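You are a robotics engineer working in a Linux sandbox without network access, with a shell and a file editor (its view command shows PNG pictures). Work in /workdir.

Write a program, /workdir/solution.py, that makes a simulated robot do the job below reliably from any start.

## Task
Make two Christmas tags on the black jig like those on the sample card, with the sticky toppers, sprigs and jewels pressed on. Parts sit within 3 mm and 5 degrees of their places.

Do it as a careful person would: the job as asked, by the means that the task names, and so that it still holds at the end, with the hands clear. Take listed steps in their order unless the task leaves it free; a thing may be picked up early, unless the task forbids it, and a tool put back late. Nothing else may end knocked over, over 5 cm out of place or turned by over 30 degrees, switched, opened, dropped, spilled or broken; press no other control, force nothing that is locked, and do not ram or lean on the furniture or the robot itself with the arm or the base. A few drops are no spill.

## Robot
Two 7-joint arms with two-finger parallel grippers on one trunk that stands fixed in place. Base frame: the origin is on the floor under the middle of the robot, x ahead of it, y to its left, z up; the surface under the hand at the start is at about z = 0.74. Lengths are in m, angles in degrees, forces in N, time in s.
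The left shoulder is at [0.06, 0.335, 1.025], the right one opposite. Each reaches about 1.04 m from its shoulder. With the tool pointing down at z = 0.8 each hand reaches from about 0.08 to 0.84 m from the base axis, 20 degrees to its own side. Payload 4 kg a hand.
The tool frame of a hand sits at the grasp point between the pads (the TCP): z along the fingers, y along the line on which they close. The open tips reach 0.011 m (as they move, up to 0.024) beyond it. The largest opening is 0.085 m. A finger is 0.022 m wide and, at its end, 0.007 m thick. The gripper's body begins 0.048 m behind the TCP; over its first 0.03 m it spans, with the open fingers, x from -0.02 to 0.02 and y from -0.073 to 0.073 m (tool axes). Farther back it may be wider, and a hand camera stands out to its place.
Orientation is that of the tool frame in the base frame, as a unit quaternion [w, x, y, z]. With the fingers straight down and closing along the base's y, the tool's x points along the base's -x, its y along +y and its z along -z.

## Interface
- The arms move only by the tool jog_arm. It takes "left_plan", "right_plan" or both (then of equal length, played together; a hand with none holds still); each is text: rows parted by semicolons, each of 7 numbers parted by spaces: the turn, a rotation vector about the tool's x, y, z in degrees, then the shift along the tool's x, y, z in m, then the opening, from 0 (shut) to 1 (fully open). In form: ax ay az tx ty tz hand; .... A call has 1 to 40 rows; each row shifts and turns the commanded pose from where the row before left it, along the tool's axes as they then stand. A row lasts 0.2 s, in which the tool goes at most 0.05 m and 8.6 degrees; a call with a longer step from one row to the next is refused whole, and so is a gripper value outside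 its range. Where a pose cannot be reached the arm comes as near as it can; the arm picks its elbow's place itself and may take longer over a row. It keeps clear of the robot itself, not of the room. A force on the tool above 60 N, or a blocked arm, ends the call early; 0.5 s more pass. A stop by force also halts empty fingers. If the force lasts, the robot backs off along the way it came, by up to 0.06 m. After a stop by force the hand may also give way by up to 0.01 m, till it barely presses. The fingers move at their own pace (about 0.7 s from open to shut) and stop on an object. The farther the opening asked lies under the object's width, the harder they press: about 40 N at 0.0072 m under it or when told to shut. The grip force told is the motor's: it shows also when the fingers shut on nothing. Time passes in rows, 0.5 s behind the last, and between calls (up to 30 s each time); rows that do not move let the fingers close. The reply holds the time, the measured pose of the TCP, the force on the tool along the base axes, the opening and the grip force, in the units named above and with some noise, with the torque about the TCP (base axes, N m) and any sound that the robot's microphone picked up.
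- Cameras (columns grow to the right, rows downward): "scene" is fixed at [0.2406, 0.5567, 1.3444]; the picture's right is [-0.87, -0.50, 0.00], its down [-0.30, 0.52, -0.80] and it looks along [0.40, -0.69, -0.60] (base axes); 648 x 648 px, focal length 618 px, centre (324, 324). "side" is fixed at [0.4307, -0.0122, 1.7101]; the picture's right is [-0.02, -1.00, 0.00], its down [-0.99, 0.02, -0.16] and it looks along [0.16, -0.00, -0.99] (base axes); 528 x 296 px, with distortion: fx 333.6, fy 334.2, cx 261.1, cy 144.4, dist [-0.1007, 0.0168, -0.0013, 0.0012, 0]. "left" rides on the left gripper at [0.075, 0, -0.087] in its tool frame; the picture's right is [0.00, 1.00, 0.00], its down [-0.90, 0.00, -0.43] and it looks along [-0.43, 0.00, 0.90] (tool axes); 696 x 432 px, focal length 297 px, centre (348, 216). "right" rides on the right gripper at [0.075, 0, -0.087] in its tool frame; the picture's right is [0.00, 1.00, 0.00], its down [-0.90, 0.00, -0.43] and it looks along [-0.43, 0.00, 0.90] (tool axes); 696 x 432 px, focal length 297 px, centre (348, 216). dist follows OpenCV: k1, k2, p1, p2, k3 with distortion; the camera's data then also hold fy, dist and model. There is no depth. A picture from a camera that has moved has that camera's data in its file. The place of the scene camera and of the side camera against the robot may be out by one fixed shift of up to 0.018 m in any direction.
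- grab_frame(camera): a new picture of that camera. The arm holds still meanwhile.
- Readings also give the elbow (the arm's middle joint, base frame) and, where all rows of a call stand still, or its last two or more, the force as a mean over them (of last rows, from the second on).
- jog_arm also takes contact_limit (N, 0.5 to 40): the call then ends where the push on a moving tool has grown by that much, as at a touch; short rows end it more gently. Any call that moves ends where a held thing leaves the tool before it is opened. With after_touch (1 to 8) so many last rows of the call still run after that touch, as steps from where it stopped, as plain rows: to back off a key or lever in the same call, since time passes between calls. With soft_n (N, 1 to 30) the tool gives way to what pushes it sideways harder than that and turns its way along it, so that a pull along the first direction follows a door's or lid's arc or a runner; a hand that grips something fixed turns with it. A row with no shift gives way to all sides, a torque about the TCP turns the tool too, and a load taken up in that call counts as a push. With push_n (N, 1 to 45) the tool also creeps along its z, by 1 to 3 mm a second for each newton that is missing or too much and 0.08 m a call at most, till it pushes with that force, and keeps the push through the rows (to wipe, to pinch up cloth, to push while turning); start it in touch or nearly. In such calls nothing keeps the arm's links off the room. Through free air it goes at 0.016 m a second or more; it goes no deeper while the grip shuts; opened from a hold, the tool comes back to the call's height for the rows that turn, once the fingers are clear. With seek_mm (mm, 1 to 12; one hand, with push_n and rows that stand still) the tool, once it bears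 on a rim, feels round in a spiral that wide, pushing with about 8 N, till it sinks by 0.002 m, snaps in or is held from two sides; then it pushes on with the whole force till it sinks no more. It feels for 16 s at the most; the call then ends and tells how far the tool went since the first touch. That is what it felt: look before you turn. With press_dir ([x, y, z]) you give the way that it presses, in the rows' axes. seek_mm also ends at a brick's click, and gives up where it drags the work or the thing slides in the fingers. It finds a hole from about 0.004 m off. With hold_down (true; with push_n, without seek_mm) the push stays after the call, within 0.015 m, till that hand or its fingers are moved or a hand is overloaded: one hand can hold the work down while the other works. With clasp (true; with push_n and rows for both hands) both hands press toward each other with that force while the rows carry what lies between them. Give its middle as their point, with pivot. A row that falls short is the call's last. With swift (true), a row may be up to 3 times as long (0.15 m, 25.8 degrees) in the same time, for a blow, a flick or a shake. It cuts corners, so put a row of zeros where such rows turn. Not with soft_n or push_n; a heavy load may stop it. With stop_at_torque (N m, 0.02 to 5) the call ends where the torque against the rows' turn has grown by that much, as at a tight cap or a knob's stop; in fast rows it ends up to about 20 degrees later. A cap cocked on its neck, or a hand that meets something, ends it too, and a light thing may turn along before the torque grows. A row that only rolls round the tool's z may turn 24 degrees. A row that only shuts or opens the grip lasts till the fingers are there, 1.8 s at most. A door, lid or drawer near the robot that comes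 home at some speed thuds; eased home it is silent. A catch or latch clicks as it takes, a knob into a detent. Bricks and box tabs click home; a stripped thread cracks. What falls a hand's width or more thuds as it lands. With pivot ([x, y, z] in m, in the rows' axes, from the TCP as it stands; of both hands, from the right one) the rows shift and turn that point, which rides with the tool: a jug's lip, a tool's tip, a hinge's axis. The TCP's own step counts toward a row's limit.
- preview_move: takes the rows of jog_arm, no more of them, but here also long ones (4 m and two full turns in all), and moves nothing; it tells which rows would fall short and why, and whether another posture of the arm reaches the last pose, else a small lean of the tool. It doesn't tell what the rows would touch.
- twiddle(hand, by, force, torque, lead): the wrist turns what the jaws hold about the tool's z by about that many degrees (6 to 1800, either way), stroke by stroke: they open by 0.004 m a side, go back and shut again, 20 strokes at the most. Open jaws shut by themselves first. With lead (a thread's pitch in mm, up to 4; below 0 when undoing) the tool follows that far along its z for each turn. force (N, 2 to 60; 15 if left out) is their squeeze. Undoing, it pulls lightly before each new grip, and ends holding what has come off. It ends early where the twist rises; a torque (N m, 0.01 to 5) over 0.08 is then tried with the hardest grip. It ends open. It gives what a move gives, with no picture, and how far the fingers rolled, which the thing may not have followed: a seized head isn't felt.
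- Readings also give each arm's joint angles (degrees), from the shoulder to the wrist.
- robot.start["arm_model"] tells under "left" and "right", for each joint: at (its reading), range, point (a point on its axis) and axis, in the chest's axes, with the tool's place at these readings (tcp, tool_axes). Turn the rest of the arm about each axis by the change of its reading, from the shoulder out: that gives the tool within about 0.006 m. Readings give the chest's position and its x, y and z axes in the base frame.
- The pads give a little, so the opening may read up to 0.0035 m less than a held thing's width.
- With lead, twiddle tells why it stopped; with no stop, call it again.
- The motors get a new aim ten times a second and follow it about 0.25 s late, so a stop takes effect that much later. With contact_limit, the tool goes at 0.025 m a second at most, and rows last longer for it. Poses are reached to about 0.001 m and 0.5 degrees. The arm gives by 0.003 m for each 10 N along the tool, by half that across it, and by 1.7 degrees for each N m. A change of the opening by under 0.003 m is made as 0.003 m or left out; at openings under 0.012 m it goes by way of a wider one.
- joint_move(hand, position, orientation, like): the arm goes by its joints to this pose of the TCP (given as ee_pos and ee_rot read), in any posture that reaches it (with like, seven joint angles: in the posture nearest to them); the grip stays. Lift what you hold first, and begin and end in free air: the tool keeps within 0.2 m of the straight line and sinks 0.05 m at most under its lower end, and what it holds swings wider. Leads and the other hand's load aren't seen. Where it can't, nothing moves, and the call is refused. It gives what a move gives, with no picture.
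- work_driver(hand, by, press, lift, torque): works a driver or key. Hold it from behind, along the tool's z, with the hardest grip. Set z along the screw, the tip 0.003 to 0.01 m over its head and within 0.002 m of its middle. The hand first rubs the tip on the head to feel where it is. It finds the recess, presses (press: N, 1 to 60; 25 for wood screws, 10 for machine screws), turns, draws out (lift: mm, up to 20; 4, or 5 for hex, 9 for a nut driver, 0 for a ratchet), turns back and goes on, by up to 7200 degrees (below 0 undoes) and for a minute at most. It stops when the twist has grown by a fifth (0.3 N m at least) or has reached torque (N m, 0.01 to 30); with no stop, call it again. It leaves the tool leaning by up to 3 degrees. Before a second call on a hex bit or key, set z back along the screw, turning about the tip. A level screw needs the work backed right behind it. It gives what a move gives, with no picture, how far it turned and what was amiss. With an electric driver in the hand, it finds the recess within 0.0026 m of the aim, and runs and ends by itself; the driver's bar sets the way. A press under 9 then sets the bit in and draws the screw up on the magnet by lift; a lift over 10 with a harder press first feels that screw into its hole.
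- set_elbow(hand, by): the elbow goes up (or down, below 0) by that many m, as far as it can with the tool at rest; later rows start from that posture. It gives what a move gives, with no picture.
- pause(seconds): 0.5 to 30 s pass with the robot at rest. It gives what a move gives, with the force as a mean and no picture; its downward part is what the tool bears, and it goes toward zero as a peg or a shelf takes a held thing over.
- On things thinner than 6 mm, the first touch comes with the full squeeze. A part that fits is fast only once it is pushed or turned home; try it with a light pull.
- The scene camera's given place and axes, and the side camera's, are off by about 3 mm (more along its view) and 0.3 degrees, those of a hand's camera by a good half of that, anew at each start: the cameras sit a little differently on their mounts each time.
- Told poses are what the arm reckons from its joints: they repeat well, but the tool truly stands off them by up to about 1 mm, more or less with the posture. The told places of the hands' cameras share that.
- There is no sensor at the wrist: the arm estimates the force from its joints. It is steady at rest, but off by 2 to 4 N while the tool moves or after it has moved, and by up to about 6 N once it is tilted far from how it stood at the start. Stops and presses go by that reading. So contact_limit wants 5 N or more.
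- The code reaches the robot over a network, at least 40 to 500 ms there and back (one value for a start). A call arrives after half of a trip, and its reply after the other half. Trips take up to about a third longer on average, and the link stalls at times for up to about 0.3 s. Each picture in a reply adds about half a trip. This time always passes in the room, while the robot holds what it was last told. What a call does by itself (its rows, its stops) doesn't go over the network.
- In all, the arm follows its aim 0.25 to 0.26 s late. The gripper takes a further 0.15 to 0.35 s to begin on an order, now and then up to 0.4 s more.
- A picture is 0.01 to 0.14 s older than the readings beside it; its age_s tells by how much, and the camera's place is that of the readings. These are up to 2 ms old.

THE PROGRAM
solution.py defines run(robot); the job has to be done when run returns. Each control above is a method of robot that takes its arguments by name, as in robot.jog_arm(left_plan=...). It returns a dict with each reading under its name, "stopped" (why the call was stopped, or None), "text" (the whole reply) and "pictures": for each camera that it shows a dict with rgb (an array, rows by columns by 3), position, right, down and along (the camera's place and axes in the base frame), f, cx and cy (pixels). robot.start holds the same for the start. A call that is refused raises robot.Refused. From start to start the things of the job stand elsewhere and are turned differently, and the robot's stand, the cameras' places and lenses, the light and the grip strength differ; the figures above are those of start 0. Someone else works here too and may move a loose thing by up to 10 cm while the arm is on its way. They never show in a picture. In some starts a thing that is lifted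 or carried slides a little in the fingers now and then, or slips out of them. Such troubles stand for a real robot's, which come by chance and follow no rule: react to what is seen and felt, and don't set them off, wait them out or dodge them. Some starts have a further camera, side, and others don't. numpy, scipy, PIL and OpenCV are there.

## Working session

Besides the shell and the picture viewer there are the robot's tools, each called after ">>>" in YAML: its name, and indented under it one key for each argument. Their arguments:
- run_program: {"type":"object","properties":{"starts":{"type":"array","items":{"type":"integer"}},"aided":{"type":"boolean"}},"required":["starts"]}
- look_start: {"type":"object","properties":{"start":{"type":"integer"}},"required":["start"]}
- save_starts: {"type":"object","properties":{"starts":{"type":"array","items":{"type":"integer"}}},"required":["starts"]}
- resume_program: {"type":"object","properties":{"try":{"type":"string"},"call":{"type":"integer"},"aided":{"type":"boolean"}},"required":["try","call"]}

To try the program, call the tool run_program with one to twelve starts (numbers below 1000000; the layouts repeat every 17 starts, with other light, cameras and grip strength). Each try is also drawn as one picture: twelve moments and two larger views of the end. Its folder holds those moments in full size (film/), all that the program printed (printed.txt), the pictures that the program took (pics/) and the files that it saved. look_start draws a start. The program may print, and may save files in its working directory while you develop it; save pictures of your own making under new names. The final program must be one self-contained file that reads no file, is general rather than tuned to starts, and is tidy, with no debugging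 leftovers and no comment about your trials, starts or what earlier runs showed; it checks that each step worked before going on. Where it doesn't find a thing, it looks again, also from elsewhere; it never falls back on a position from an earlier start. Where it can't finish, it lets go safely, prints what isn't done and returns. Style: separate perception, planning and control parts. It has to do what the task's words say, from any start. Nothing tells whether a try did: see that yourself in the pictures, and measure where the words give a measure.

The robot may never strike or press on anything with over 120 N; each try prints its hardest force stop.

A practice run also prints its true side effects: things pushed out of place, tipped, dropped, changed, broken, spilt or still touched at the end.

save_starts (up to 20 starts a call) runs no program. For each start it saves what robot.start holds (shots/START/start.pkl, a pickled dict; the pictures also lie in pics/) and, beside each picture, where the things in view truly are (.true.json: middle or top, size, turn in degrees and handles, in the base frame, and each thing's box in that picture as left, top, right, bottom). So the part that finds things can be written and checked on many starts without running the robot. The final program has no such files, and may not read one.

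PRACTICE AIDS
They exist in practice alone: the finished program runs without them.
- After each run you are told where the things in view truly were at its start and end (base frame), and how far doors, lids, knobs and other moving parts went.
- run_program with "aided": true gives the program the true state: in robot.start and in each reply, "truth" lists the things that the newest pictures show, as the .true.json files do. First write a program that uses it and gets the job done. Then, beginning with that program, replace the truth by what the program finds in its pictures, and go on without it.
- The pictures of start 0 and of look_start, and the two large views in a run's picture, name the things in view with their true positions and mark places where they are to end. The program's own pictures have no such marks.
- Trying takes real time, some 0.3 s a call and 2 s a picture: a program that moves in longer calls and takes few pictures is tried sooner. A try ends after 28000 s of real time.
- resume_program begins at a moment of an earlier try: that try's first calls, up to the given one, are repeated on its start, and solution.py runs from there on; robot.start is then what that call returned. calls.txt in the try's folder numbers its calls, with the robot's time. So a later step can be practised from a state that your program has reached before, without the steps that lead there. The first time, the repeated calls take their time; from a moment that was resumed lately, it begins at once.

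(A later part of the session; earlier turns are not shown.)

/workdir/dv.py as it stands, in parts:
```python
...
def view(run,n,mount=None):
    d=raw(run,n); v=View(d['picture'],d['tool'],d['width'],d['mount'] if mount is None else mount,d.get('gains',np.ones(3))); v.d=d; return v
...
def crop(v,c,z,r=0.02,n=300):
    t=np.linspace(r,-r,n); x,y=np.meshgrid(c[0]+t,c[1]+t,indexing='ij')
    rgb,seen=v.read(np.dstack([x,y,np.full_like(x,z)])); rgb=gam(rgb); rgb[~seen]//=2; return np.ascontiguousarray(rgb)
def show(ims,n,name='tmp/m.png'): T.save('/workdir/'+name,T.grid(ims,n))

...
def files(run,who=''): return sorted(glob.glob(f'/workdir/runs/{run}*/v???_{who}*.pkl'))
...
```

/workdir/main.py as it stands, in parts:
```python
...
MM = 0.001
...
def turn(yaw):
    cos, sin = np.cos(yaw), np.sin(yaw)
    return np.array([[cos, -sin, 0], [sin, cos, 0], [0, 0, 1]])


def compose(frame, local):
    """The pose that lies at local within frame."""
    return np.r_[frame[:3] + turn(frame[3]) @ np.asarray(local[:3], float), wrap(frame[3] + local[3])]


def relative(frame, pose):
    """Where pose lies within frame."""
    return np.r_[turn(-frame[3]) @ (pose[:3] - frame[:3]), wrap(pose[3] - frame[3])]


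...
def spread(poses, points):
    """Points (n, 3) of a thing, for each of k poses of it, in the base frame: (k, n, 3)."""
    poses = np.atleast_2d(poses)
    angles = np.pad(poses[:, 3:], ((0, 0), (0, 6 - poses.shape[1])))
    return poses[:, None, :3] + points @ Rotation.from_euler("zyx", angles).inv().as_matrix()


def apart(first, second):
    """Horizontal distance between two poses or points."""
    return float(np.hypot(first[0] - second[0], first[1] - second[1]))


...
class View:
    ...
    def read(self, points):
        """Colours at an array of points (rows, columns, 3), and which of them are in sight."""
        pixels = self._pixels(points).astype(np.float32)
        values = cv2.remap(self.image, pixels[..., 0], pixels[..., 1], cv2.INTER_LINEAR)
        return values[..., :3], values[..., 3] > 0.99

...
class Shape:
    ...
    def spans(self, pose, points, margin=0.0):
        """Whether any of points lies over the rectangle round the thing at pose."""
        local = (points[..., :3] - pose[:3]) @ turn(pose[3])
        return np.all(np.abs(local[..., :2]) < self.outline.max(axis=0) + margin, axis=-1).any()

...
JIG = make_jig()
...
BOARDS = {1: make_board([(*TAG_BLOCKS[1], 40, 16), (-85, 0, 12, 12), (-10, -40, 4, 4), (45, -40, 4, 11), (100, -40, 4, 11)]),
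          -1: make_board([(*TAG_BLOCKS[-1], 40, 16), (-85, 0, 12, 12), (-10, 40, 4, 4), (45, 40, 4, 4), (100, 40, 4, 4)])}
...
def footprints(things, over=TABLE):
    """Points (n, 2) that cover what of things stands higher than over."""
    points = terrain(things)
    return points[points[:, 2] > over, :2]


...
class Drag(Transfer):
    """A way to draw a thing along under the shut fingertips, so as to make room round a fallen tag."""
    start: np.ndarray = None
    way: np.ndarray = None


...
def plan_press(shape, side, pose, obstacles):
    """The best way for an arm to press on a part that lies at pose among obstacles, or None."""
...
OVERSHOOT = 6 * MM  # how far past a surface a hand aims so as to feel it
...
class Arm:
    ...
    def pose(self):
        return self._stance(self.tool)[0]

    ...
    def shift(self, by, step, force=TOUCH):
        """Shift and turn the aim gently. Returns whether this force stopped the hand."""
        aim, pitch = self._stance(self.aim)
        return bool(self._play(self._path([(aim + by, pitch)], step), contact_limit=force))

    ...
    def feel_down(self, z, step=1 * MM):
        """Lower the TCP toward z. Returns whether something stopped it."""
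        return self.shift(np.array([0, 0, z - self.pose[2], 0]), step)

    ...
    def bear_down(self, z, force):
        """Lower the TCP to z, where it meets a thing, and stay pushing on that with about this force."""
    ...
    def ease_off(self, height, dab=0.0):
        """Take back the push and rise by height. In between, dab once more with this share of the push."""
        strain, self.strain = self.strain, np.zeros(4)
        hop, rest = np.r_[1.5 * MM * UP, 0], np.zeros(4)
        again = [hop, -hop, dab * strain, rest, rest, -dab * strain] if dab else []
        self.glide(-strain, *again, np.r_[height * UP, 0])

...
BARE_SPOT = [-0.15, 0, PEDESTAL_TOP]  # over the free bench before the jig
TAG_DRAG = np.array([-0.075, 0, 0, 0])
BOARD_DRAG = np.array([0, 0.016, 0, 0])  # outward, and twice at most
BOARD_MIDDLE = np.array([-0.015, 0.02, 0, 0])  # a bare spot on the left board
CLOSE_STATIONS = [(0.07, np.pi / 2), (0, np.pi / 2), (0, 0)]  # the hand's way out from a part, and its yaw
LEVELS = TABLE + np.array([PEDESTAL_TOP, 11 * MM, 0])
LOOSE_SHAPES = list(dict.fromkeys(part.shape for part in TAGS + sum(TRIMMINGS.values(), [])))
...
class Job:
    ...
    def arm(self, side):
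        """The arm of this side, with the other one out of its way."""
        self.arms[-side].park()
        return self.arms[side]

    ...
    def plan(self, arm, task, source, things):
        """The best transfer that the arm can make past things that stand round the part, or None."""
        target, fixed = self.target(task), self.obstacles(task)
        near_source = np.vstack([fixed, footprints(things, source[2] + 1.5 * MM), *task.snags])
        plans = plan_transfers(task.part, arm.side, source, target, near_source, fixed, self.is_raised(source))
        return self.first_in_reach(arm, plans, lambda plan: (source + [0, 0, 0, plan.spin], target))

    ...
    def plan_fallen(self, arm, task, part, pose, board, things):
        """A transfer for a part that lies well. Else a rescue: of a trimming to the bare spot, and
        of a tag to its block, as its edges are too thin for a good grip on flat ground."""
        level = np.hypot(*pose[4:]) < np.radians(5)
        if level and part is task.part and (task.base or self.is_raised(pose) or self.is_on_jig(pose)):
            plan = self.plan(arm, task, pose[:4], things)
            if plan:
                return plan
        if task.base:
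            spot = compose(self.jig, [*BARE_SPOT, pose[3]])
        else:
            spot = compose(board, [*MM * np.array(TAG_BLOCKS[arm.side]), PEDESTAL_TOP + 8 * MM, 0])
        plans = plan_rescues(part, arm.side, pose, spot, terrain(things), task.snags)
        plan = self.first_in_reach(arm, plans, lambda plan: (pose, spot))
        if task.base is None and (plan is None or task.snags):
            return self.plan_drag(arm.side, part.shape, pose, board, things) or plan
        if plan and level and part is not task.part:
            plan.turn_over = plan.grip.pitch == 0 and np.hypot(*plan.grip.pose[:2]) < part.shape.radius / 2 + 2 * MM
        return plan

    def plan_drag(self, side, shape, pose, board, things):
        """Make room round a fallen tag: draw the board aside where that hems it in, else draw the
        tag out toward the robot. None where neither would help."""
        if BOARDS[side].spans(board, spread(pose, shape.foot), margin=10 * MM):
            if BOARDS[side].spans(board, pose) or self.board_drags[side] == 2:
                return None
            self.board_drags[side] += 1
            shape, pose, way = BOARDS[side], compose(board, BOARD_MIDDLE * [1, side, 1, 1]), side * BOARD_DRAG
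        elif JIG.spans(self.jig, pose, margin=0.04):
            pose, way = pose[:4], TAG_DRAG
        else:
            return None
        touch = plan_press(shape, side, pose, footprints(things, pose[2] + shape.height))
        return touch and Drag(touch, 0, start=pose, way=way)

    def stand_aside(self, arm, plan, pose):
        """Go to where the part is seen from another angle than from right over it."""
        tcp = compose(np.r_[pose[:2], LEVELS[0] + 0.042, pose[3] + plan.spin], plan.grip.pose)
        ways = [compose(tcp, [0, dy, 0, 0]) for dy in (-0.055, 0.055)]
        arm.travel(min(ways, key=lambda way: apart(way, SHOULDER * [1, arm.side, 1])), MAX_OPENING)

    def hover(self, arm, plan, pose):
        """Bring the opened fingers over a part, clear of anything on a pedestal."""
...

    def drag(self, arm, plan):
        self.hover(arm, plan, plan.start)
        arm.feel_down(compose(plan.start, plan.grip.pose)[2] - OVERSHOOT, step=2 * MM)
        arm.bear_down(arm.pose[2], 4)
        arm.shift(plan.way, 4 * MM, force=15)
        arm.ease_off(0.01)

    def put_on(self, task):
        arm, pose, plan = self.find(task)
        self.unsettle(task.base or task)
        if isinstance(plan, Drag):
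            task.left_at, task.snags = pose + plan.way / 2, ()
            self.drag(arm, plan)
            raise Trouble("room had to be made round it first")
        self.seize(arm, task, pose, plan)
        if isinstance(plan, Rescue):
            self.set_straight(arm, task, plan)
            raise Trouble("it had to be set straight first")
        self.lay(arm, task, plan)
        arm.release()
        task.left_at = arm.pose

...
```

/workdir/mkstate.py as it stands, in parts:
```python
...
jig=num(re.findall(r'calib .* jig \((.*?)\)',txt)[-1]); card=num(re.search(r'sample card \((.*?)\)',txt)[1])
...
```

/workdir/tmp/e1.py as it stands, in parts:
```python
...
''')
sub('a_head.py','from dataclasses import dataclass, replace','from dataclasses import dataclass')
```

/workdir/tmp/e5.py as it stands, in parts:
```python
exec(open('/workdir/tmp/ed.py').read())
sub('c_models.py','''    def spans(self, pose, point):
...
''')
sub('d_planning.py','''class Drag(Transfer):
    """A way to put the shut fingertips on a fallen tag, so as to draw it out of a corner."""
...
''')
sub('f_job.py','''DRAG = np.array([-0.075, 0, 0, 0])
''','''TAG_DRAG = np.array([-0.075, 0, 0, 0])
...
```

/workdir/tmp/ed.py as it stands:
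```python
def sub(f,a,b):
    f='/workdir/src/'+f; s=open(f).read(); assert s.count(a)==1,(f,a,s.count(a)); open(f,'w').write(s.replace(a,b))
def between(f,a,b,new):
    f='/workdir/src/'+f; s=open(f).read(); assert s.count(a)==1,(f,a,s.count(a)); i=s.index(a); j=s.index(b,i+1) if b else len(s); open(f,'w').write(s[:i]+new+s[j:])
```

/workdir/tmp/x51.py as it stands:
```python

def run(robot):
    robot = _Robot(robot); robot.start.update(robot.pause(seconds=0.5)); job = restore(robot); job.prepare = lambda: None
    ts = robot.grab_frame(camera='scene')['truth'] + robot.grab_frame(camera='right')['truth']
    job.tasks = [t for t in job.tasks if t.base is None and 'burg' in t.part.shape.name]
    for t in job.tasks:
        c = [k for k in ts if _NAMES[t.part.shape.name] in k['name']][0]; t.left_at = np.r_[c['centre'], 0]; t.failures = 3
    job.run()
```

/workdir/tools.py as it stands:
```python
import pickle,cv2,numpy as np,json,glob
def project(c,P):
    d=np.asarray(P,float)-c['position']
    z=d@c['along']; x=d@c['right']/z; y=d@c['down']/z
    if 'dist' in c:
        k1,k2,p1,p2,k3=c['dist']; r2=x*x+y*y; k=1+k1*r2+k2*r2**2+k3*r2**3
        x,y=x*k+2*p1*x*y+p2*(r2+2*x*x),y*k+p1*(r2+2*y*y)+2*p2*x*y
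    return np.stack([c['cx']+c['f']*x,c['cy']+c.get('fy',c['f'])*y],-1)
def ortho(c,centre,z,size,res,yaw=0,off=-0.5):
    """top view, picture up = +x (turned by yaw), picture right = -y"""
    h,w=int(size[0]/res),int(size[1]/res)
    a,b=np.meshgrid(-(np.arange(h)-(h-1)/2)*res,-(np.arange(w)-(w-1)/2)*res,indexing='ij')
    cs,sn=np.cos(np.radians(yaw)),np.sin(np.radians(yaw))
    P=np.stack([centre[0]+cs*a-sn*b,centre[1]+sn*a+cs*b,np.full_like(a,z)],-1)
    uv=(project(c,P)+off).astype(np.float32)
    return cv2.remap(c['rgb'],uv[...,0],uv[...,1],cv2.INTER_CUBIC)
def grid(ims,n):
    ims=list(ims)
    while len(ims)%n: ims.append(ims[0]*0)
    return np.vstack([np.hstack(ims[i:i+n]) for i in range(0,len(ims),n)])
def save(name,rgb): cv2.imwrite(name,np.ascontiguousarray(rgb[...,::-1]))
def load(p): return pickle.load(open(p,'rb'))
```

>>> resume_program:
  try: "073_start31"
  call: 158
  aided: true

```text
start 31: the program ran to its end; ended at 875 s after 136 calls; force stops 0; side effects: none; picture: runs/074_start31/film.png
truly, at the start (base frame, m): thick rainbow tag middle [0.586, 0.147, 0.763], turned -86.0 degrees; white joy topper middle [0.438, 0.104, 0.765], turned -86.0 degrees; fir sprig middle [0.625, 0.078, 0.765], turned -86.0 degrees; berry sprig middle [0.571, 0.073, 0.765], turned -86.0 degrees; silver jewel middle [0.516, 0.069, 0.765], turned -86.0 degrees; thick burgundy tag middle [0.599, -0.316, 0.763], turned -102.0 degrees; gold joy topper middle [0.459, -0.254, 0.765], turned -102.0 degrees; gold jewel middle [0.648, -0.252, 0.765], turned -102.0 degrees; gold jewel middle [0.594, -0.241, 0.765], turned -102.0 degrees; gold jewel middle [0.54, -0.23, 0.765], turned -102.0 degrees; burgundy trimmings board middle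 [0.542, -0.271, 0.751], turned -102.0 degrees; letter s block middle [0.495, -0.39, 0.752], turned -85.0 degrees; letter x block middle [0.575, -0.39, 0.752], turned -93.0 degrees; letter r block middle [0.495, -0.455, 0.752], turned -88.0 degrees; rainbow trimmings board middle [0.523, 0.11, 0.751], turned -86.0 degrees; red album page middle [0.509, 0.28, 0.757], turned -90.0 degrees
truly, at the end (base frame, m): thick rainbow tag middle [0.586, 0.147, 0.763], turned -86.0 degrees; white joy topper middle [0.438, 0.104, 0.765], turned -86.0 degrees; fir sprig middle [0.625, 0.078, 0.765], turned -86.0 degrees; berry sprig middle [0.571, 0.073, 0.765], turned -86.0 degrees; silver jewel middle [0.516, 0.069, 0.765], turned -86.0 degrees; thick burgundy tag middle [0.561, -0.2, 0.741], turned -95.0 degrees; gold joy topper middle [0.456, -0.288, 0.765], turned -97.0 degrees; gold jewel middle [0.644, -0.27, 0.765], turned -97.0 degrees; gold jewel middle [0.59, -0.263, 0.765], turned -97.0 degrees; gold jewel middle [0.532, -0.277, 0.757], turned 82.0 degrees; letter s block middle [0.495, -0.39, 0.752], turned -85.0 degrees; letter r block middle [0.495, -0.455, 0.752], turned -88.0 degrees; red album page middle [0.509, 0.28, 0.757], turned -90.0 degrees; burgundy trimmings board middle [0.54, -0.298, 0.751], turned -97.0 degrees; letter x block middle [0.575, -0.39, 0.752], turned -93.0 degrees; album back middle [0.555, 0.46, 0.751], turned -90.0 degrees
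board (541.0 -269.3 740.0 -11.0)
burgundy tag: room had to be made round it first
board (539.6 -283.3 740.0 -8.8)
burgundy tag: room had to be made round it first
board (538.7 -296.7 740.0 -6.4)
burgundy tag: it was not found within reach
board (538.5 -296.9 740.0 -6.4)
burgundy tag: it was not found within reach
Not done: both tags
```

```bash
cd /workdir && grep -v "track\|held\|tri \|inspect\|approach\|^calib\|^sample\|^jig" runs/074_start31/dev.txt | sed 's/ on the.*tag//; s/side True//' | cut -c1-150 | head -30; cat > tmp/c9.py <<'EOF'
from dv import *
fs=files('074_start31','find_fixture')
ims=[]
for f in fs[:3]:
    v=view(None,f); ims.append(crop(v,np.array([.56,-.24]),.752,.14,440))
show(ims,3)
EOF
./py tmp/c9.py
```

```text
== burgundy tag LAY 3 (524.7 -117.0 756.0 0.0) t 321.0 cpu 1 call 3
      locate v8 Tinted (560.3 -197.3 749.2 -4.9) tilt 4 -17 q 0.92 0.92 0.79  TRUE 561 -198 z739 yaw -5 tilt 19
board (541.0 -269.3 740.0 -11.0)
   examine v9 (562.1 -198.1 740.0 -5.8) -> Drag (560.3 -197.3 751.7 -4.9) grip (0.0 0.0 38.0 15.0) pitch 0 clear 14.0 w 0.0 gap 0.0 
      touch (to 772.0) (521.8 -286.4 777.9 4.0) [0.1, -0.4, 1.3]
   press F [ 0.  -0.2  5.4] calls 1 dz -0.1 (522.0 -286.4 777.8 4.0) pitch -0 w 0.0 call 27
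burgundy tag: room had to be made round it first
== burgundy tag LAY 4 (524.7 -117.0 756.0 0.0) t 391.7 cpu 23 call 30
      locate v17 Tinted (560.6 -198.8 746.4 -4.1) tilt 2 -13 q 0.90 0.94 0.86  TRUE 561 -199 z740 yaw -4 tilt 15
board (539.6 -283.3 740.0 -8.8)
   examine v18 (561.6 -199.3 740.0 -4.4) -> Drag (560.6 -198.8 748.9 -4.1) grip (0.0 0.0 38.0 0.0) pitch 0 clear 14.0 w 0.0 gap 0.0 
      touch (to 772.0) (522.0 -301.6 777.9 -8.7) [-0.2, -1.5, 1.4]
   press F [-0.2  0.2  4.7] calls 1 dz 0.1 (522.0 -301.7 778.0 -8.7) pitch 0 w 0.0 call 54
burgundy tag: room had to be made round it first
== burgundy tag LAY 5 (524.7 -117.0 756.0 0.0) t 463.0 cpu 44 call 57
      locate v26 Tinted (560.2 -198.9 738.4 -5.1) tilt 1 -1 q 0.98 0.98 0.98  TRUE 561 -200 z740 yaw -5 tilt 0
board (538.7 -296.7 740.0 -6.4)
   examine v27 (559.4 -199.5 740.0 -5.3) -> None
burgundy tag: it was not found within reach
== burgundy tag LAY 8 (524.7 -117.0 756.0 0.0) t 641.2 cpu 180 call 95
      locate v43 Tinted (560.2 -198.8 738.5 -5.2) tilt 0 -1 q 0.92 0.99 0.95  TRUE 561 -200 z740 yaw -5 tilt 0
board (538.5 -296.9 740.0 -6.4)
   examine v44 (559.6 -199.6 740.0 -5.3) -> None
burgundy tag: it was not found within reach
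Not done: both tags
```

View /workdir/tmp/m.png

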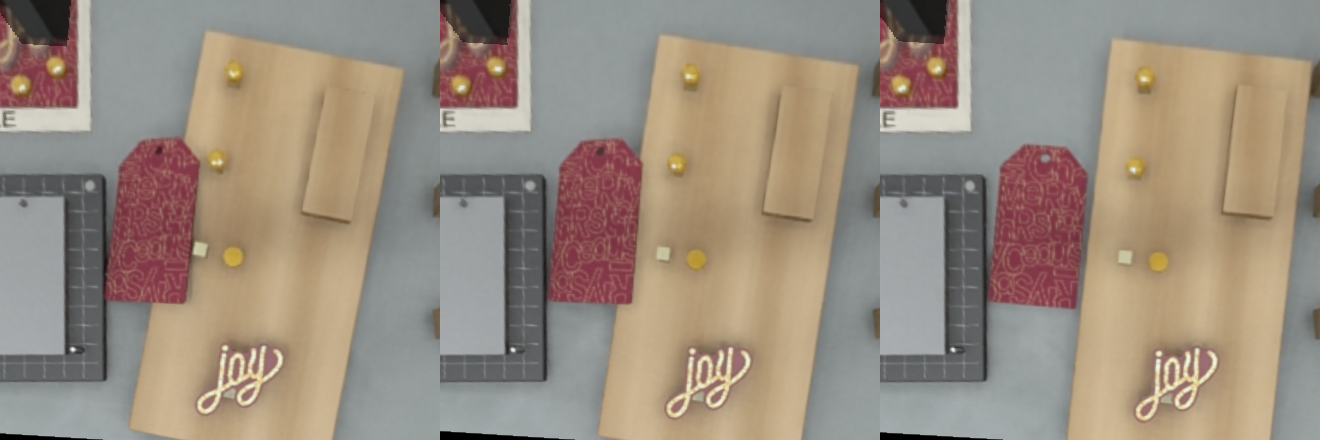

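```bash
cd /workdir && cat > tmp/e6.py <<'EOF'
exec(open('/workdir/tmp/ed.py').read())
sub('d_planning.py','''    start: np.ndarray = None
    way: np.ndarray = None
''','''    way: list = None  # poses of the thing, from where it lies
''')
sub('f_job.py','''TAG_DRAG = np.array([-0.075, 0, 0, 0])
BOARD_DRAG = np.array([0, 0.016, 0, 0])  # outward, and twice at most
BOARD_MIDDLE = np.array([-0.015, 0.02, 0, 0])  # a bare spot on the left board
''','''BOARD_MIDDLE = np.array([-0.015, 0.02, 0, 0])  # a bare spot on the left board
BOARD_DRAG = np.array([0, 0.017, 0, 0])        # outward, and twice at most
''')
between('f_job.py','    def plan_drag(self','    def stand_aside(self','''    def plan_drag(self, side, shape, pose, board, things):
        """Make room round a fallen tag: draw the board aside where the tag leans in the gap, else
        draw the tag out onto the bare bench. None where neither would help."""
        foot, (x, y) = spread(pose, shape.foot), relative(self.jig, pose)[:2]
        if BOARDS[side].spans(board, pose) or not JIG.spans(self.jig, foot, margin=0.03):
            return None
        if not is_level(pose) and BOARDS[side].spans(board, foot, margin=10 * MM) and self.board_drags[side] < 2:
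            self.board_drags[side] += 1
            shape, start = BOARDS[side], compose(board, BOARD_MIDDLE * [1, side, 1, 1])
            way = [start, start + side * BOARD_DRAG]
        elif BOARDS[side].spans(board, foot, margin=-3 * MM):
            return None
        else:
            way = [pose[:4] + np.r_[turn(self.jig[3]) @ [BARE_SPOT[0] - x, -y * share, 0], 0] for share in (0, 0.3)]
            way.insert(0, pose[:4])
        touch = plan_press(shape, side, way[0], footprints(things, way[0][2] + shape.height))
        return touch and Drag(touch, 0, way=way)

''')
sub('f_job.py','''        level = np.hypot(*pose[4:]) < np.radians(5)
        if level and part is task.part''','''        if is_level(pose) and part is task.part''')
sub('f_job.py','if plan and level and part','if plan and is_level(pose) and part')
sub('a_head.py','''def apart(first''','''def is_level(pose):
    return np.linalg.norm(pose[4:]) < np.radians(5)


def apart(first''')
between('f_job.py','    def drag(self','    def put_on(self','''    def drag(self, arm, plan):
        self.hover(arm, plan, plan.way[0])
        arm.feel_down(compose(plan.way[0], plan.grip.pose)[2] - OVERSHOOT, step=2 * MM)
        arm.bear_down(arm.pose[2], 4)
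        for leg in np.diff(plan.way, axis=0):
            if arm.shift(leg, 4 * MM, force=15):
                break
        arm.ease_off(0.01)

''')
sub('f_job.py','''pose + plan.way / 2, ()''','''pose + plan.way[-1] - plan.way[0], ()''')
EOF
./py tmp/e6.py; ./build.sh; (cat main.py dev.py; ./py mkstate.py 073_start31; cat tmp/x51.py) > solution.py; ./py -c "import solution"
```

```text
(no output)
```

>>> resume_program:
  try: "073_start31"
  call: 158
  aided: true

```text
start 31: the program ran to its end; ended at 759 s after 165 calls; force stops 0; side effects: none; picture: runs/075_start31/film.png
truly, at the start (base frame, m): thick rainbow tag middle [0.586, 0.147, 0.763], turned -86.0 degrees; white joy topper middle [0.438, 0.104, 0.765], turned -86.0 degrees; fir sprig middle [0.625, 0.078, 0.765], turned -86.0 degrees; berry sprig middle [0.571, 0.073, 0.765], turned -86.0 degrees; silver jewel middle [0.516, 0.069, 0.765], turned -86.0 degrees; thick burgundy tag middle [0.599, -0.316, 0.763], turned -102.0 degrees; gold joy topper middle [0.459, -0.254, 0.765], turned -102.0 degrees; gold jewel middle [0.648, -0.252, 0.765], turned -102.0 degrees; gold jewel middle [0.594, -0.241, 0.765], turned -102.0 degrees; gold jewel middle [0.54, -0.23, 0.765], turned -102.0 degrees; burgundy trimmings board middle [0.542, -0.271, 0.751], turned -102.0 degrees; letter s block middle [0.495, -0.39, 0.752], turned -85.0 degrees; letter x block middle [0.575, -0.39, 0.752], turned -93.0 degrees; letter r block middle [0.495, -0.455, 0.752], turned -88.0 degrees; rainbow trimmings board middle [0.523, 0.11, 0.751], turned -86.0 degrees; red album page middle [0.509, 0.28, 0.757], turned -90.0 degrees
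truly, at the end (base frame, m): thick rainbow tag middle [0.586, 0.147, 0.763], turned -86.0 degrees; white joy topper middle [0.438, 0.104, 0.765], turned -86.0 degrees; fir sprig middle [0.625, 0.078, 0.765], turned -86.0 degrees; berry sprig middle [0.571, 0.073, 0.765], turned -86.0 degrees; silver jewel middle [0.516, 0.069, 0.765], turned -86.0 degrees; thick burgundy tag middle [0.526, -0.117, 0.757], turned -90.0 degrees; gold joy topper middle [0.455, -0.294, 0.765], turned -96.0 degrees; gold jewel middle [0.643, -0.275, 0.765], turned -96.0 degrees; gold jewel middle [0.589, -0.269, 0.765], turned -96.0 degrees; gold jewel middle [0.531, -0.283, 0.757], turned 83.0 degrees; letter s block middle [0.495, -0.39, 0.752], turned -85.0 degrees; letter r block middle [0.495, -0.455, 0.752], turned -88.0 degrees; red album page middle [0.509, 0.28, 0.757], turned -90.0 degrees; burgundy trimmings board middle [0.539, -0.304, 0.751], turned -96.0 degrees; letter x block middle [0.575, -0.39, 0.752], turned -93.0 degrees; red wedge middle [0.575, -0.455, 0.75], turned -90.0 degrees
board (540.5 -269.3 740.0 -11.0)
burgundy tag: room had to be made round it first
board (538.9 -283.8 740.0 -7.0)
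burgundy tag: room had to be made round it first
board (539.2 -299.3 740.0 -7.5)
burgundy tag: room had to be made round it first
board (538.1 -302.5 740.0 -6.1)
burgundy tag: it had to be set straight first
board (537.7 -302.3 740.0 -5.9)
Not done: both tags
```

```bash
cd /workdir && grep -v "track\|held\|tri \|inspect\|approach\|^calib\|^sample\|^jig\|^board\|touch\|press" runs/075_start31/dev.txt | sed 's/ on the.*tag//; s/side True//' | cut -c1-150 | tail -n +9 | head -24; (cat main.py dev.py; ./py mkstate.py 073_start33; cat tmp/x51.py) > solution.py
```

```text
== burgundy tag LAY 5 (524.7 -117.0 756.0 0.0) t 483.2 cpu 65 call 57
      locate v26 Tinted (559.9 -198.2 738.4 -5.7) tilt 0 -0 q 0.92 0.98 0.82  TRUE 561 -199 z740 yaw -6 tilt 0
   examine v27 (559.1 -198.9 740.0 -6.0) -> Drag (559.9 -198.2 740.2 -5.7) grip (0.0 0.0 26.0 0.0) pitch 0 clear 2.0 w 0.0 gap 0.0 
burgundy tag: room had to be made round it first
== burgundy tag LAY 6 (524.7 -117.0 756.0 0.0) t 576.2 cpu 96 call 86
      locate v35 Tinted (393.4 -158.6 738.0 -4.3) tilt 0 0 q 0.98 0.99 0.99  TRUE 394 -159 z740 yaw -4 tilt 0
   examine v36 (392.9 -159.0 740.0 -4.2) -> Rescue (393.4 -158.6 740.1 -4.3) grip (1.3 -0.0 21.4 0.0) pitch 14 clear -0.1 w 58.0 gap 3.5 
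   grasp True call 113 want 58.0 got 58.0 force 20.1 at (396.1 -157.9 761.8 -4.3)
   seized clear 0.2 pitch 14
burgundy tag: it had to be set straight first
== burgundy tag LAY 7 (524.7 -117.0 756.0 0.0) t 667.5 cpu 127 call 118
      locate v44 Tinted (597.9 -341.2 760.4 -6.1) tilt 0 -1 q 0.83 0.85 0.85  TRUE 598 -342 z762 yaw -6 tilt 0
   examine v45 (597.2 -341.7 762.0 -6.2) -> Transfer (597.9 -341.2 762.3 -6.1) grip (0.0 0.0 13.4 0.0) pitch 0 clear -6.0 w 58.0 gap 3.5 
   grasp True call 152 want 58.0 got 57.6 force 20.5 at (597.5 -342.0 775.8 -5.8)
   seized clear -5.9 pitch 0
Not done: both tags
```

>>> resume_program:
  try: "073_start33"
  call: 127
  aided: true

```text
start 33: the program ran to its end; ended at 1095 s after 227 calls; force stops 0; side effects: none; picture: runs/076_start33/film.png
truly, at the start (base frame, m): thick rainbow tag middle [0.714, 0.159, 0.763], turned -89.0 degrees; white joy topper middle [0.565, 0.124, 0.765], turned -89.0 degrees; fir sprig middle [0.75, 0.088, 0.765], turned -89.0 degrees; berry sprig middle [0.695, 0.086, 0.765], turned -89.0 degrees; silver jewel middle [0.64, 0.085, 0.765], turned -89.0 degrees; thick burgundy tag middle [0.721, -0.297, 0.763], turned -87.0 degrees; gold joy topper middle [0.569, -0.274, 0.765], turned -87.0 degrees; gold jewel middle [0.751, -0.223, 0.765], turned -87.0 degrees; gold jewel middle [0.697, -0.226, 0.765], turned -87.0 degrees; gold jewel middle [0.642, -0.229, 0.765], turned -87.0 degrees; burgundy trimmings board middle [0.654, -0.269, 0.751], turned -87.0 degrees; white album page middle [0.609, 0.64, 0.757], turned -90.0 degrees; letter s block middle [0.595, -0.39, 0.752], turned -85.0 degrees; letter x block middle [0.675, -0.39, 0.752], turned -93.0 degrees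; letter r block middle [0.595, -0.455, 0.752], turned -88.0 degrees; pink album page middle [0.695, 0.64, 0.757], turned -90.0 degrees
truly, at the end (base frame, m): thick rainbow tag middle [0.714, 0.159, 0.763], turned -89.0 degrees; white joy topper middle [0.565, 0.124, 0.765], turned -89.0 degrees; fir sprig middle [0.75, 0.088, 0.765], turned -89.0 degrees; berry sprig middle [0.695, 0.086, 0.765], turned -89.0 degrees; silver jewel middle [0.64, 0.085, 0.765], turned -89.0 degrees; thick burgundy tag middle [0.631, -0.172, 0.75], turned -100.0 degrees; gold joy topper middle [0.568, -0.293, 0.765], turned -82.0 degrees; gold jewel middle [0.746, -0.228, 0.765], turned -82.0 degrees; gold jewel middle [0.691, -0.235, 0.765], turned -82.0 degrees; gold jewel middle [0.637, -0.243, 0.765], turned -82.0 degrees; letter s block middle [0.595, -0.39, 0.752], turned -85.0 degrees; letter r block middle [0.595, -0.455, 0.752], turned -88.0 degrees; red album page middle [0.609, 0.28, 0.757], turned -90.0 degrees; letter x block middle [0.675, -0.39, 0.752], turned -93.0 degrees; burgundy trimmings board middle [0.652, -0.281, 0.751], turned -82.0 degrees; album back middle [0.655, 0.46, 0.751], turned -90.0 degrees
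board (654.3 -267.4 740.0 3.8)
burgundy tag: room had to be made round it first
board (654.4 -267.7 740.0 3.8)
burgundy tag: room had to be made round it first
board (652.6 -281.0 740.0 7.9)
burgundy tag: room had to be made round it first
board (652.4 -281.1 740.0 8.0)
burgundy tag: room had to be made round it first
board (652.5 -281.1 740.0 8.0)
burgundy tag: room had to be made round it first
board (652.2 -280.9 740.0 8.0)
burgundy tag: room had to be made round it first
board (652.3 -280.9 740.0 7.9)
burgundy tag: room had to be made round it first
Not done: both tags
```

```bash
cd /workdir && grep -v "track\|held\|tri \|inspect\|approach\|^calib\|^sample\|^jig\|^board\|^==\|^burg" runs/076_start33/dev.txt | sed 's/ on the.*tag//; s/side True//' | cut -c1-130 | head -18; awk '$1>=22 && $1<=30' runs/076_start33/log.txt | cut -c1-170; cat > tmp/c9.py <<'EOF'
from dv import *
fs=files('076_start33','find_fixture')
ims=[]
for f in fs[0:1]+fs[2:3]+fs[4:5]:
    v=view(None,f); ims.append(crop(v,np.array([.64,-.19]),.752,.11,400))
show(ims,3)
EOF
./py tmp/c9.py
```

```text
      locate v8 Tinted (647.0 -161.0 748.6 -0.1) tilt 1 19 q 0.98 0.94 0.95  TRUE 647 -162 z740 yaw 0 tilt 19
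   examine v9 (648.6 -159.8 740.0 0.1) -> Drag (647.0 -161.0 750.0 -0.1) grip (0.0 0.0 26.0 0.0) pitch 0 clear 2.0 w 0.0 gap 0.0 
      touch (to 770.0) (646.3 -161.2 776.9 -0.3) [-1.7, -1.0, 1.6]
   press F [-0.5  0.   4.1] calls 2 dz -0.5 (646.2 -161.3 776.4 -0.3) pitch -0 w 0.0 call 28
      locate v19 Tinted (633.3 -163.3 748.4 -1.9) tilt 0 18 q 0.97 0.93 0.93  TRUE 633 -164 z740 yaw -2 tilt 18
   examine v20 (633.3 -162.7 740.0 -1.9) -> Drag (633.3 -163.3 749.6 -1.9) grip (0.0 0.0 38.0 0.0) pitch 0 clear 14.0 w 0.0 gap 0.
      touch (to 772.0) (641.6 -287.5 777.7 3.9) [-1.4, -0.2, 1.3]
   press F [0.3 0.2 4.4] calls 1 dz 0.0 (641.8 -287.5 777.7 3.9) pitch 0 w 0.0 call 61
      locate v28 Tinted (633.4 -163.1 748.5 -1.8) tilt 0 18 q 0.97 0.93 0.95  TRUE 633 -164 z740 yaw -2 tilt 18
   examine v29 (634.7 -161.6 740.0 -1.9) -> Drag (633.4 -163.1 749.7 -1.8) grip (0.0 0.0 26.0 0.0) pitch 0 clear 2.0 w 0.0 gap 0.0
      touch (to 769.7) (634.1 -162.5 776.6 -1.9) [-1.8, -2.0, 2.0]
   press F [0.  0.3 4.5] calls 2 dz -0.5 (633.8 -162.4 776.1 -1.9) pitch -0 w 0.0 call 89
      locate v39 Tinted (632.8 -165.2 748.6 -3.7) tilt 0 18 q 0.99 0.93 0.95  TRUE 633 -166 z740 yaw -4 tilt 17
   examine v40 (632.5 -164.7 740.0 -4.0) -> Drag (632.8 -165.2 749.6 -3.7) grip (0.0 0.0 26.0 0.0) pitch 0 clear 2.0 w 0.0 gap 0.0
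      touch (to 769.6) (634.0 -164.6 776.4 -3.9) [-0.9, -2.6, 2.6]
   press F [0.3 0.3 4.4] calls 2 dz -0.4 (633.8 -164.6 776.0 -3.9) pitch 0 w 0.0 call 123
      locate v50 Tinted (632.4 -166.7 748.4 -4.7) tilt 0 17 q 0.94 0.93 0.92  TRUE 632 -167 z740 yaw -5 tilt 16
   examine v51 (632.3 -166.4 740.0 -4.8) -> Drag (632.4 -166.7 749.5 -4.7) grip (0.0 0.0 26.0 0.0) pitch 0 clear 2.0 w 0.0 gap 0.0
22 357.1 right 2 - [0.0, 0.0, -10.0] [0.6481, -0.1603, 0.8252] F [-0.9, -0.9, 0.5] w 0.0851 0.0 
23 359.2 right 7 - [-0.5, -104.6, -135.0] [0.6447, -0.2652, 0.9604] F [-0.3, -1.5, -0.9] w 0.0851 0.1 
25 368.7 right 8 - [3.6, 103.3, 152.0] [0.6463, -0.1612, 0.8079] F [-1.2, -0.4, 1.0] w 0.0 30.3 
26 373.3 right 19 G [0.0, 0.0, 37.7] [0.6463, -0.1612, 0.7771] F [-1.7, -1.0, 1.6] w 0.0 30.4 stopped in row 19 (right hand): the force on the tool changed by as much as 
27 374.8 right 4 - [0.8, -0.2, 2.9] [0.6462, -0.1614, 0.7768] F [-1.8, -0.9, 4.2] w 0.0 30.4 
28 376.1 right 3 - [0.3, -0.1, 1.0] [0.6462, -0.1613, 0.7766] F [-2.2, -1.0, 5.7] w 0.0 30.7 
29 384.8 right 40 G [156.4, -1.2, 0.9] [0.489, -0.161, 0.7728] F [-0.6, -1.7, -0.4] w 0.0 30.4 
30 386.3 right 4 G [15.6, -0.1, 0.1] [0.4736, -0.1609, 0.7735] F [-1.5, -2.4, 1.0] w 0.0 30.6 
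```

View /workdir/tmp/m.png

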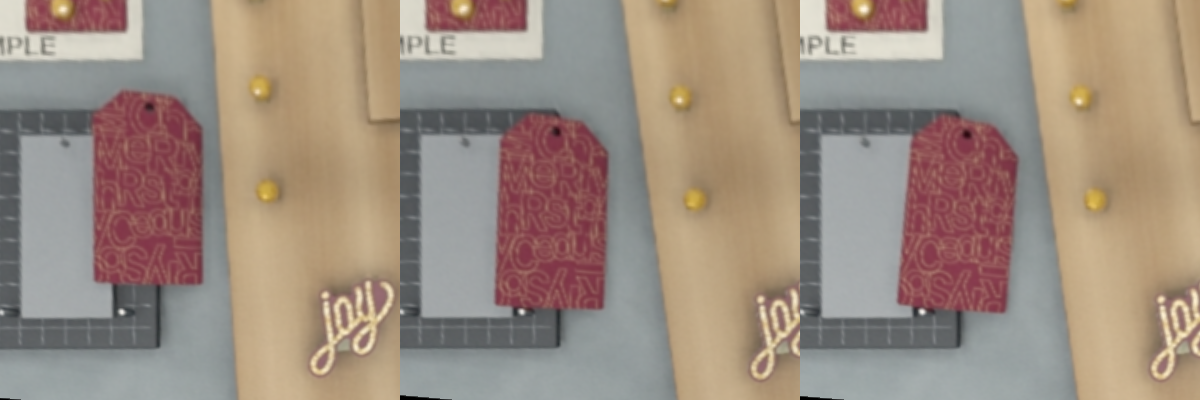

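```bash
cd /workdir && cat > tmp/e7.py <<'EOF'
exec(open('/workdir/tmp/ed.py').read())
between('f_job.py','    def plan_drag(self','    def stand_aside(self','''    def plan_drag(self, side, shape, pose, board, things):
        """Make room round a fallen tag: draw the board aside where the tag leans in the gap, else
        draw the tag off the jig's far end or onto the bare bench. None where none of that would help."""
        foot, (x, y) = spread(pose, shape.foot), relative(self.jig, pose)[:2]
        if BOARDS[side].spans(board, pose) or not JIG.spans(self.jig, foot, margin=0.03):
            return None
        if not is_level(pose) and BOARDS[side].spans(board, foot, margin=10 * MM) and self.board_drags[side] < 2:
            self.board_drags[side] += 1
            shape, pose = BOARDS[side], compose(board, BOARD_MIDDLE * [1, side, 1, 1])
            shifts = [(0, side * BOARD_DRAG)]
        elif BOARDS[side].spans(board, foot, margin=-3 * MM):
            return None
        elif not is_level(pose) and 0 < x < PAST_THE_JIG - 10 * MM:  # a guide pin bars the other way
            shifts = [(PAST_THE_JIG - x, 0)]
        else:
            shifts = [(BARE_SPOT[0] - x, 0), (0, -0.3 * y)]
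        touch = plan_press(shape, side, pose[:4], footprints(things, pose[2] + shape.height))
        legs = [np.r_[turn(self.jig[3]) @ [*shift, 0], 0] for shift in shifts]
        return touch and Drag(touch, 0, start=pose[:4], legs=legs)

''')
sub('d_planning.py','''    way: list = None  # poses of the thing, from where it lies
''','''    start: np.ndarray = None
    legs: list = None
''')
sub('f_job.py','''BOARD_DRAG = np.array([0, 0.017, 0, 0])        # outward, and twice at most
''','''BOARD_DRAG = 0.017    # outward, and twice at most
PAST_THE_JIG = 0.062  # a tag whose middle lies this far ahead of the jig's can be taken by its end
''')
between('f_job.py','    def drag(self','    def put_on(self','''    def drag(self, arm, plan):
        self.hover(arm, plan, plan.start)
        arm.feel_down(compose(plan.start, plan.grip.pose)[2] - OVERSHOOT, step=2 * MM)
        arm.bear_down(arm.pose[2], 4)
        for leg in plan.legs:
            if arm.shift(leg, 4 * MM, force=15):
                break
        arm.ease_off(0.01)

''')
sub('f_job.py','''pose + plan.way[-1] - plan.way[0], ()''','''pose + sum(plan.legs), ()''')
EOF
./py tmp/e7.py; ./build.sh; (cat main.py dev.py; ./py mkstate.py 073_start33; cat tmp/x51.py) > solution.py; ./py -c "import solution"
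```

```text
(no output)
```

>>> resume_program:
  try: "073_start33"
  call: 127
  aided: true

```text
start 33: the program ran to its end; ended at 803 s after 191 calls; force stops 0; side effects: none; picture: runs/077_start33/film.png
truly, at the start (base frame, m): thick rainbow tag middle [0.714, 0.159, 0.763], turned -89.0 degrees; white joy topper middle [0.565, 0.124, 0.765], turned -89.0 degrees; fir sprig middle [0.75, 0.088, 0.765], turned -89.0 degrees; berry sprig middle [0.695, 0.086, 0.765], turned -89.0 degrees; silver jewel middle [0.64, 0.085, 0.765], turned -89.0 degrees; thick burgundy tag middle [0.721, -0.297, 0.763], turned -87.0 degrees; gold joy topper middle [0.569, -0.274, 0.765], turned -87.0 degrees; gold jewel middle [0.751, -0.223, 0.765], turned -87.0 degrees; gold jewel middle [0.697, -0.226, 0.765], turned -87.0 degrees; gold jewel middle [0.642, -0.229, 0.765], turned -87.0 degrees; burgundy trimmings board middle [0.654, -0.269, 0.751], turned -87.0 degrees; white album page middle [0.609, 0.64, 0.757], turned -90.0 degrees; letter s block middle [0.595, -0.39, 0.752], turned -85.0 degrees; letter x block middle [0.675, -0.39, 0.752], turned -93.0 degrees; letter r block middle [0.595, -0.455, 0.752], turned -88.0 degrees; pink album page middle [0.695, 0.64, 0.757], turned -90.0 degrees
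truly, at the end (base frame, m): thick rainbow tag middle [0.714, 0.159, 0.763], turned -89.0 degrees; white joy topper middle [0.565, 0.124, 0.765], turned -89.0 degrees; fir sprig middle [0.75, 0.088, 0.765], turned -89.0 degrees; berry sprig middle [0.695, 0.086, 0.765], turned -89.0 degrees; silver jewel middle [0.64, 0.085, 0.765], turned -89.0 degrees; thick burgundy tag middle [0.626, -0.118, 0.757], turned -90.0 degrees; gold joy topper middle [0.569, -0.293, 0.765], turned -83.0 degrees; gold jewel middle [0.747, -0.231, 0.765], turned -83.0 degrees; gold jewel middle [0.693, -0.237, 0.765], turned -83.0 degrees; gold jewel middle [0.638, -0.244, 0.765], turned -83.0 degrees; letter s block middle [0.595, -0.39, 0.752], turned -85.0 degrees; letter r block middle [0.595, -0.455, 0.752], turned -88.0 degrees; red album page middle [0.609, 0.28, 0.757], turned -90.0 degrees; letter x block middle [0.675, -0.39, 0.752], turned -93.0 degrees; burgundy trimmings board middle [0.653, -0.283, 0.751], turned -83.0 degrees; album back middle [0.655, 0.46, 0.751], turned -90.0 degrees
board (654.5 -267.7 740.0 3.8)
burgundy tag: room had to be made round it first
board (654.5 -267.5 740.0 3.8)
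burgundy tag: room had to be made round it first
board (654.4 -267.5 740.0 3.8)
burgundy tag: room had to be made round it first
board (653.1 -282.4 740.0 7.2)
burgundy tag: room had to be made round it first
board (652.8 -282.5 740.0 7.2)
burgundy tag: it had to be set straight first
board (653.0 -282.0 740.0 7.3)
Not done: both tags
```

```bash
cd /workdir && cat build.sh && wc -l src/*.py && awk 'length>120 {print FILENAME": "FNR": "length}' src/*.py && cp -r src tmp/src_v10
```

```text
#!/bin/bash
cd /workdir; cat src/[a-h]_*.py > main.py
cp main.py solution.py
if [ -n "$1" ]; then cat "$1" >> solution.py; fi
   115 src/a_head.py
   137 src/b_perception.py
   653 src/c_models.py
   306 src/d_planning.py
   301 src/e_control.py
   589 src/f_job.py
  2101 total
src/c_models.py: 232: 121
src/c_models.py: 457: 125
src/c_models.py: 458: 122
src/c_models.py: 519: 123
src/c_models.py: 580: 122
src/e_control.py: 72: 122
src/e_control.py: 82: 121
src/e_control.py: 193: 123
src/f_job.py: 147: 132
src/f_job.py: 187: 127
```

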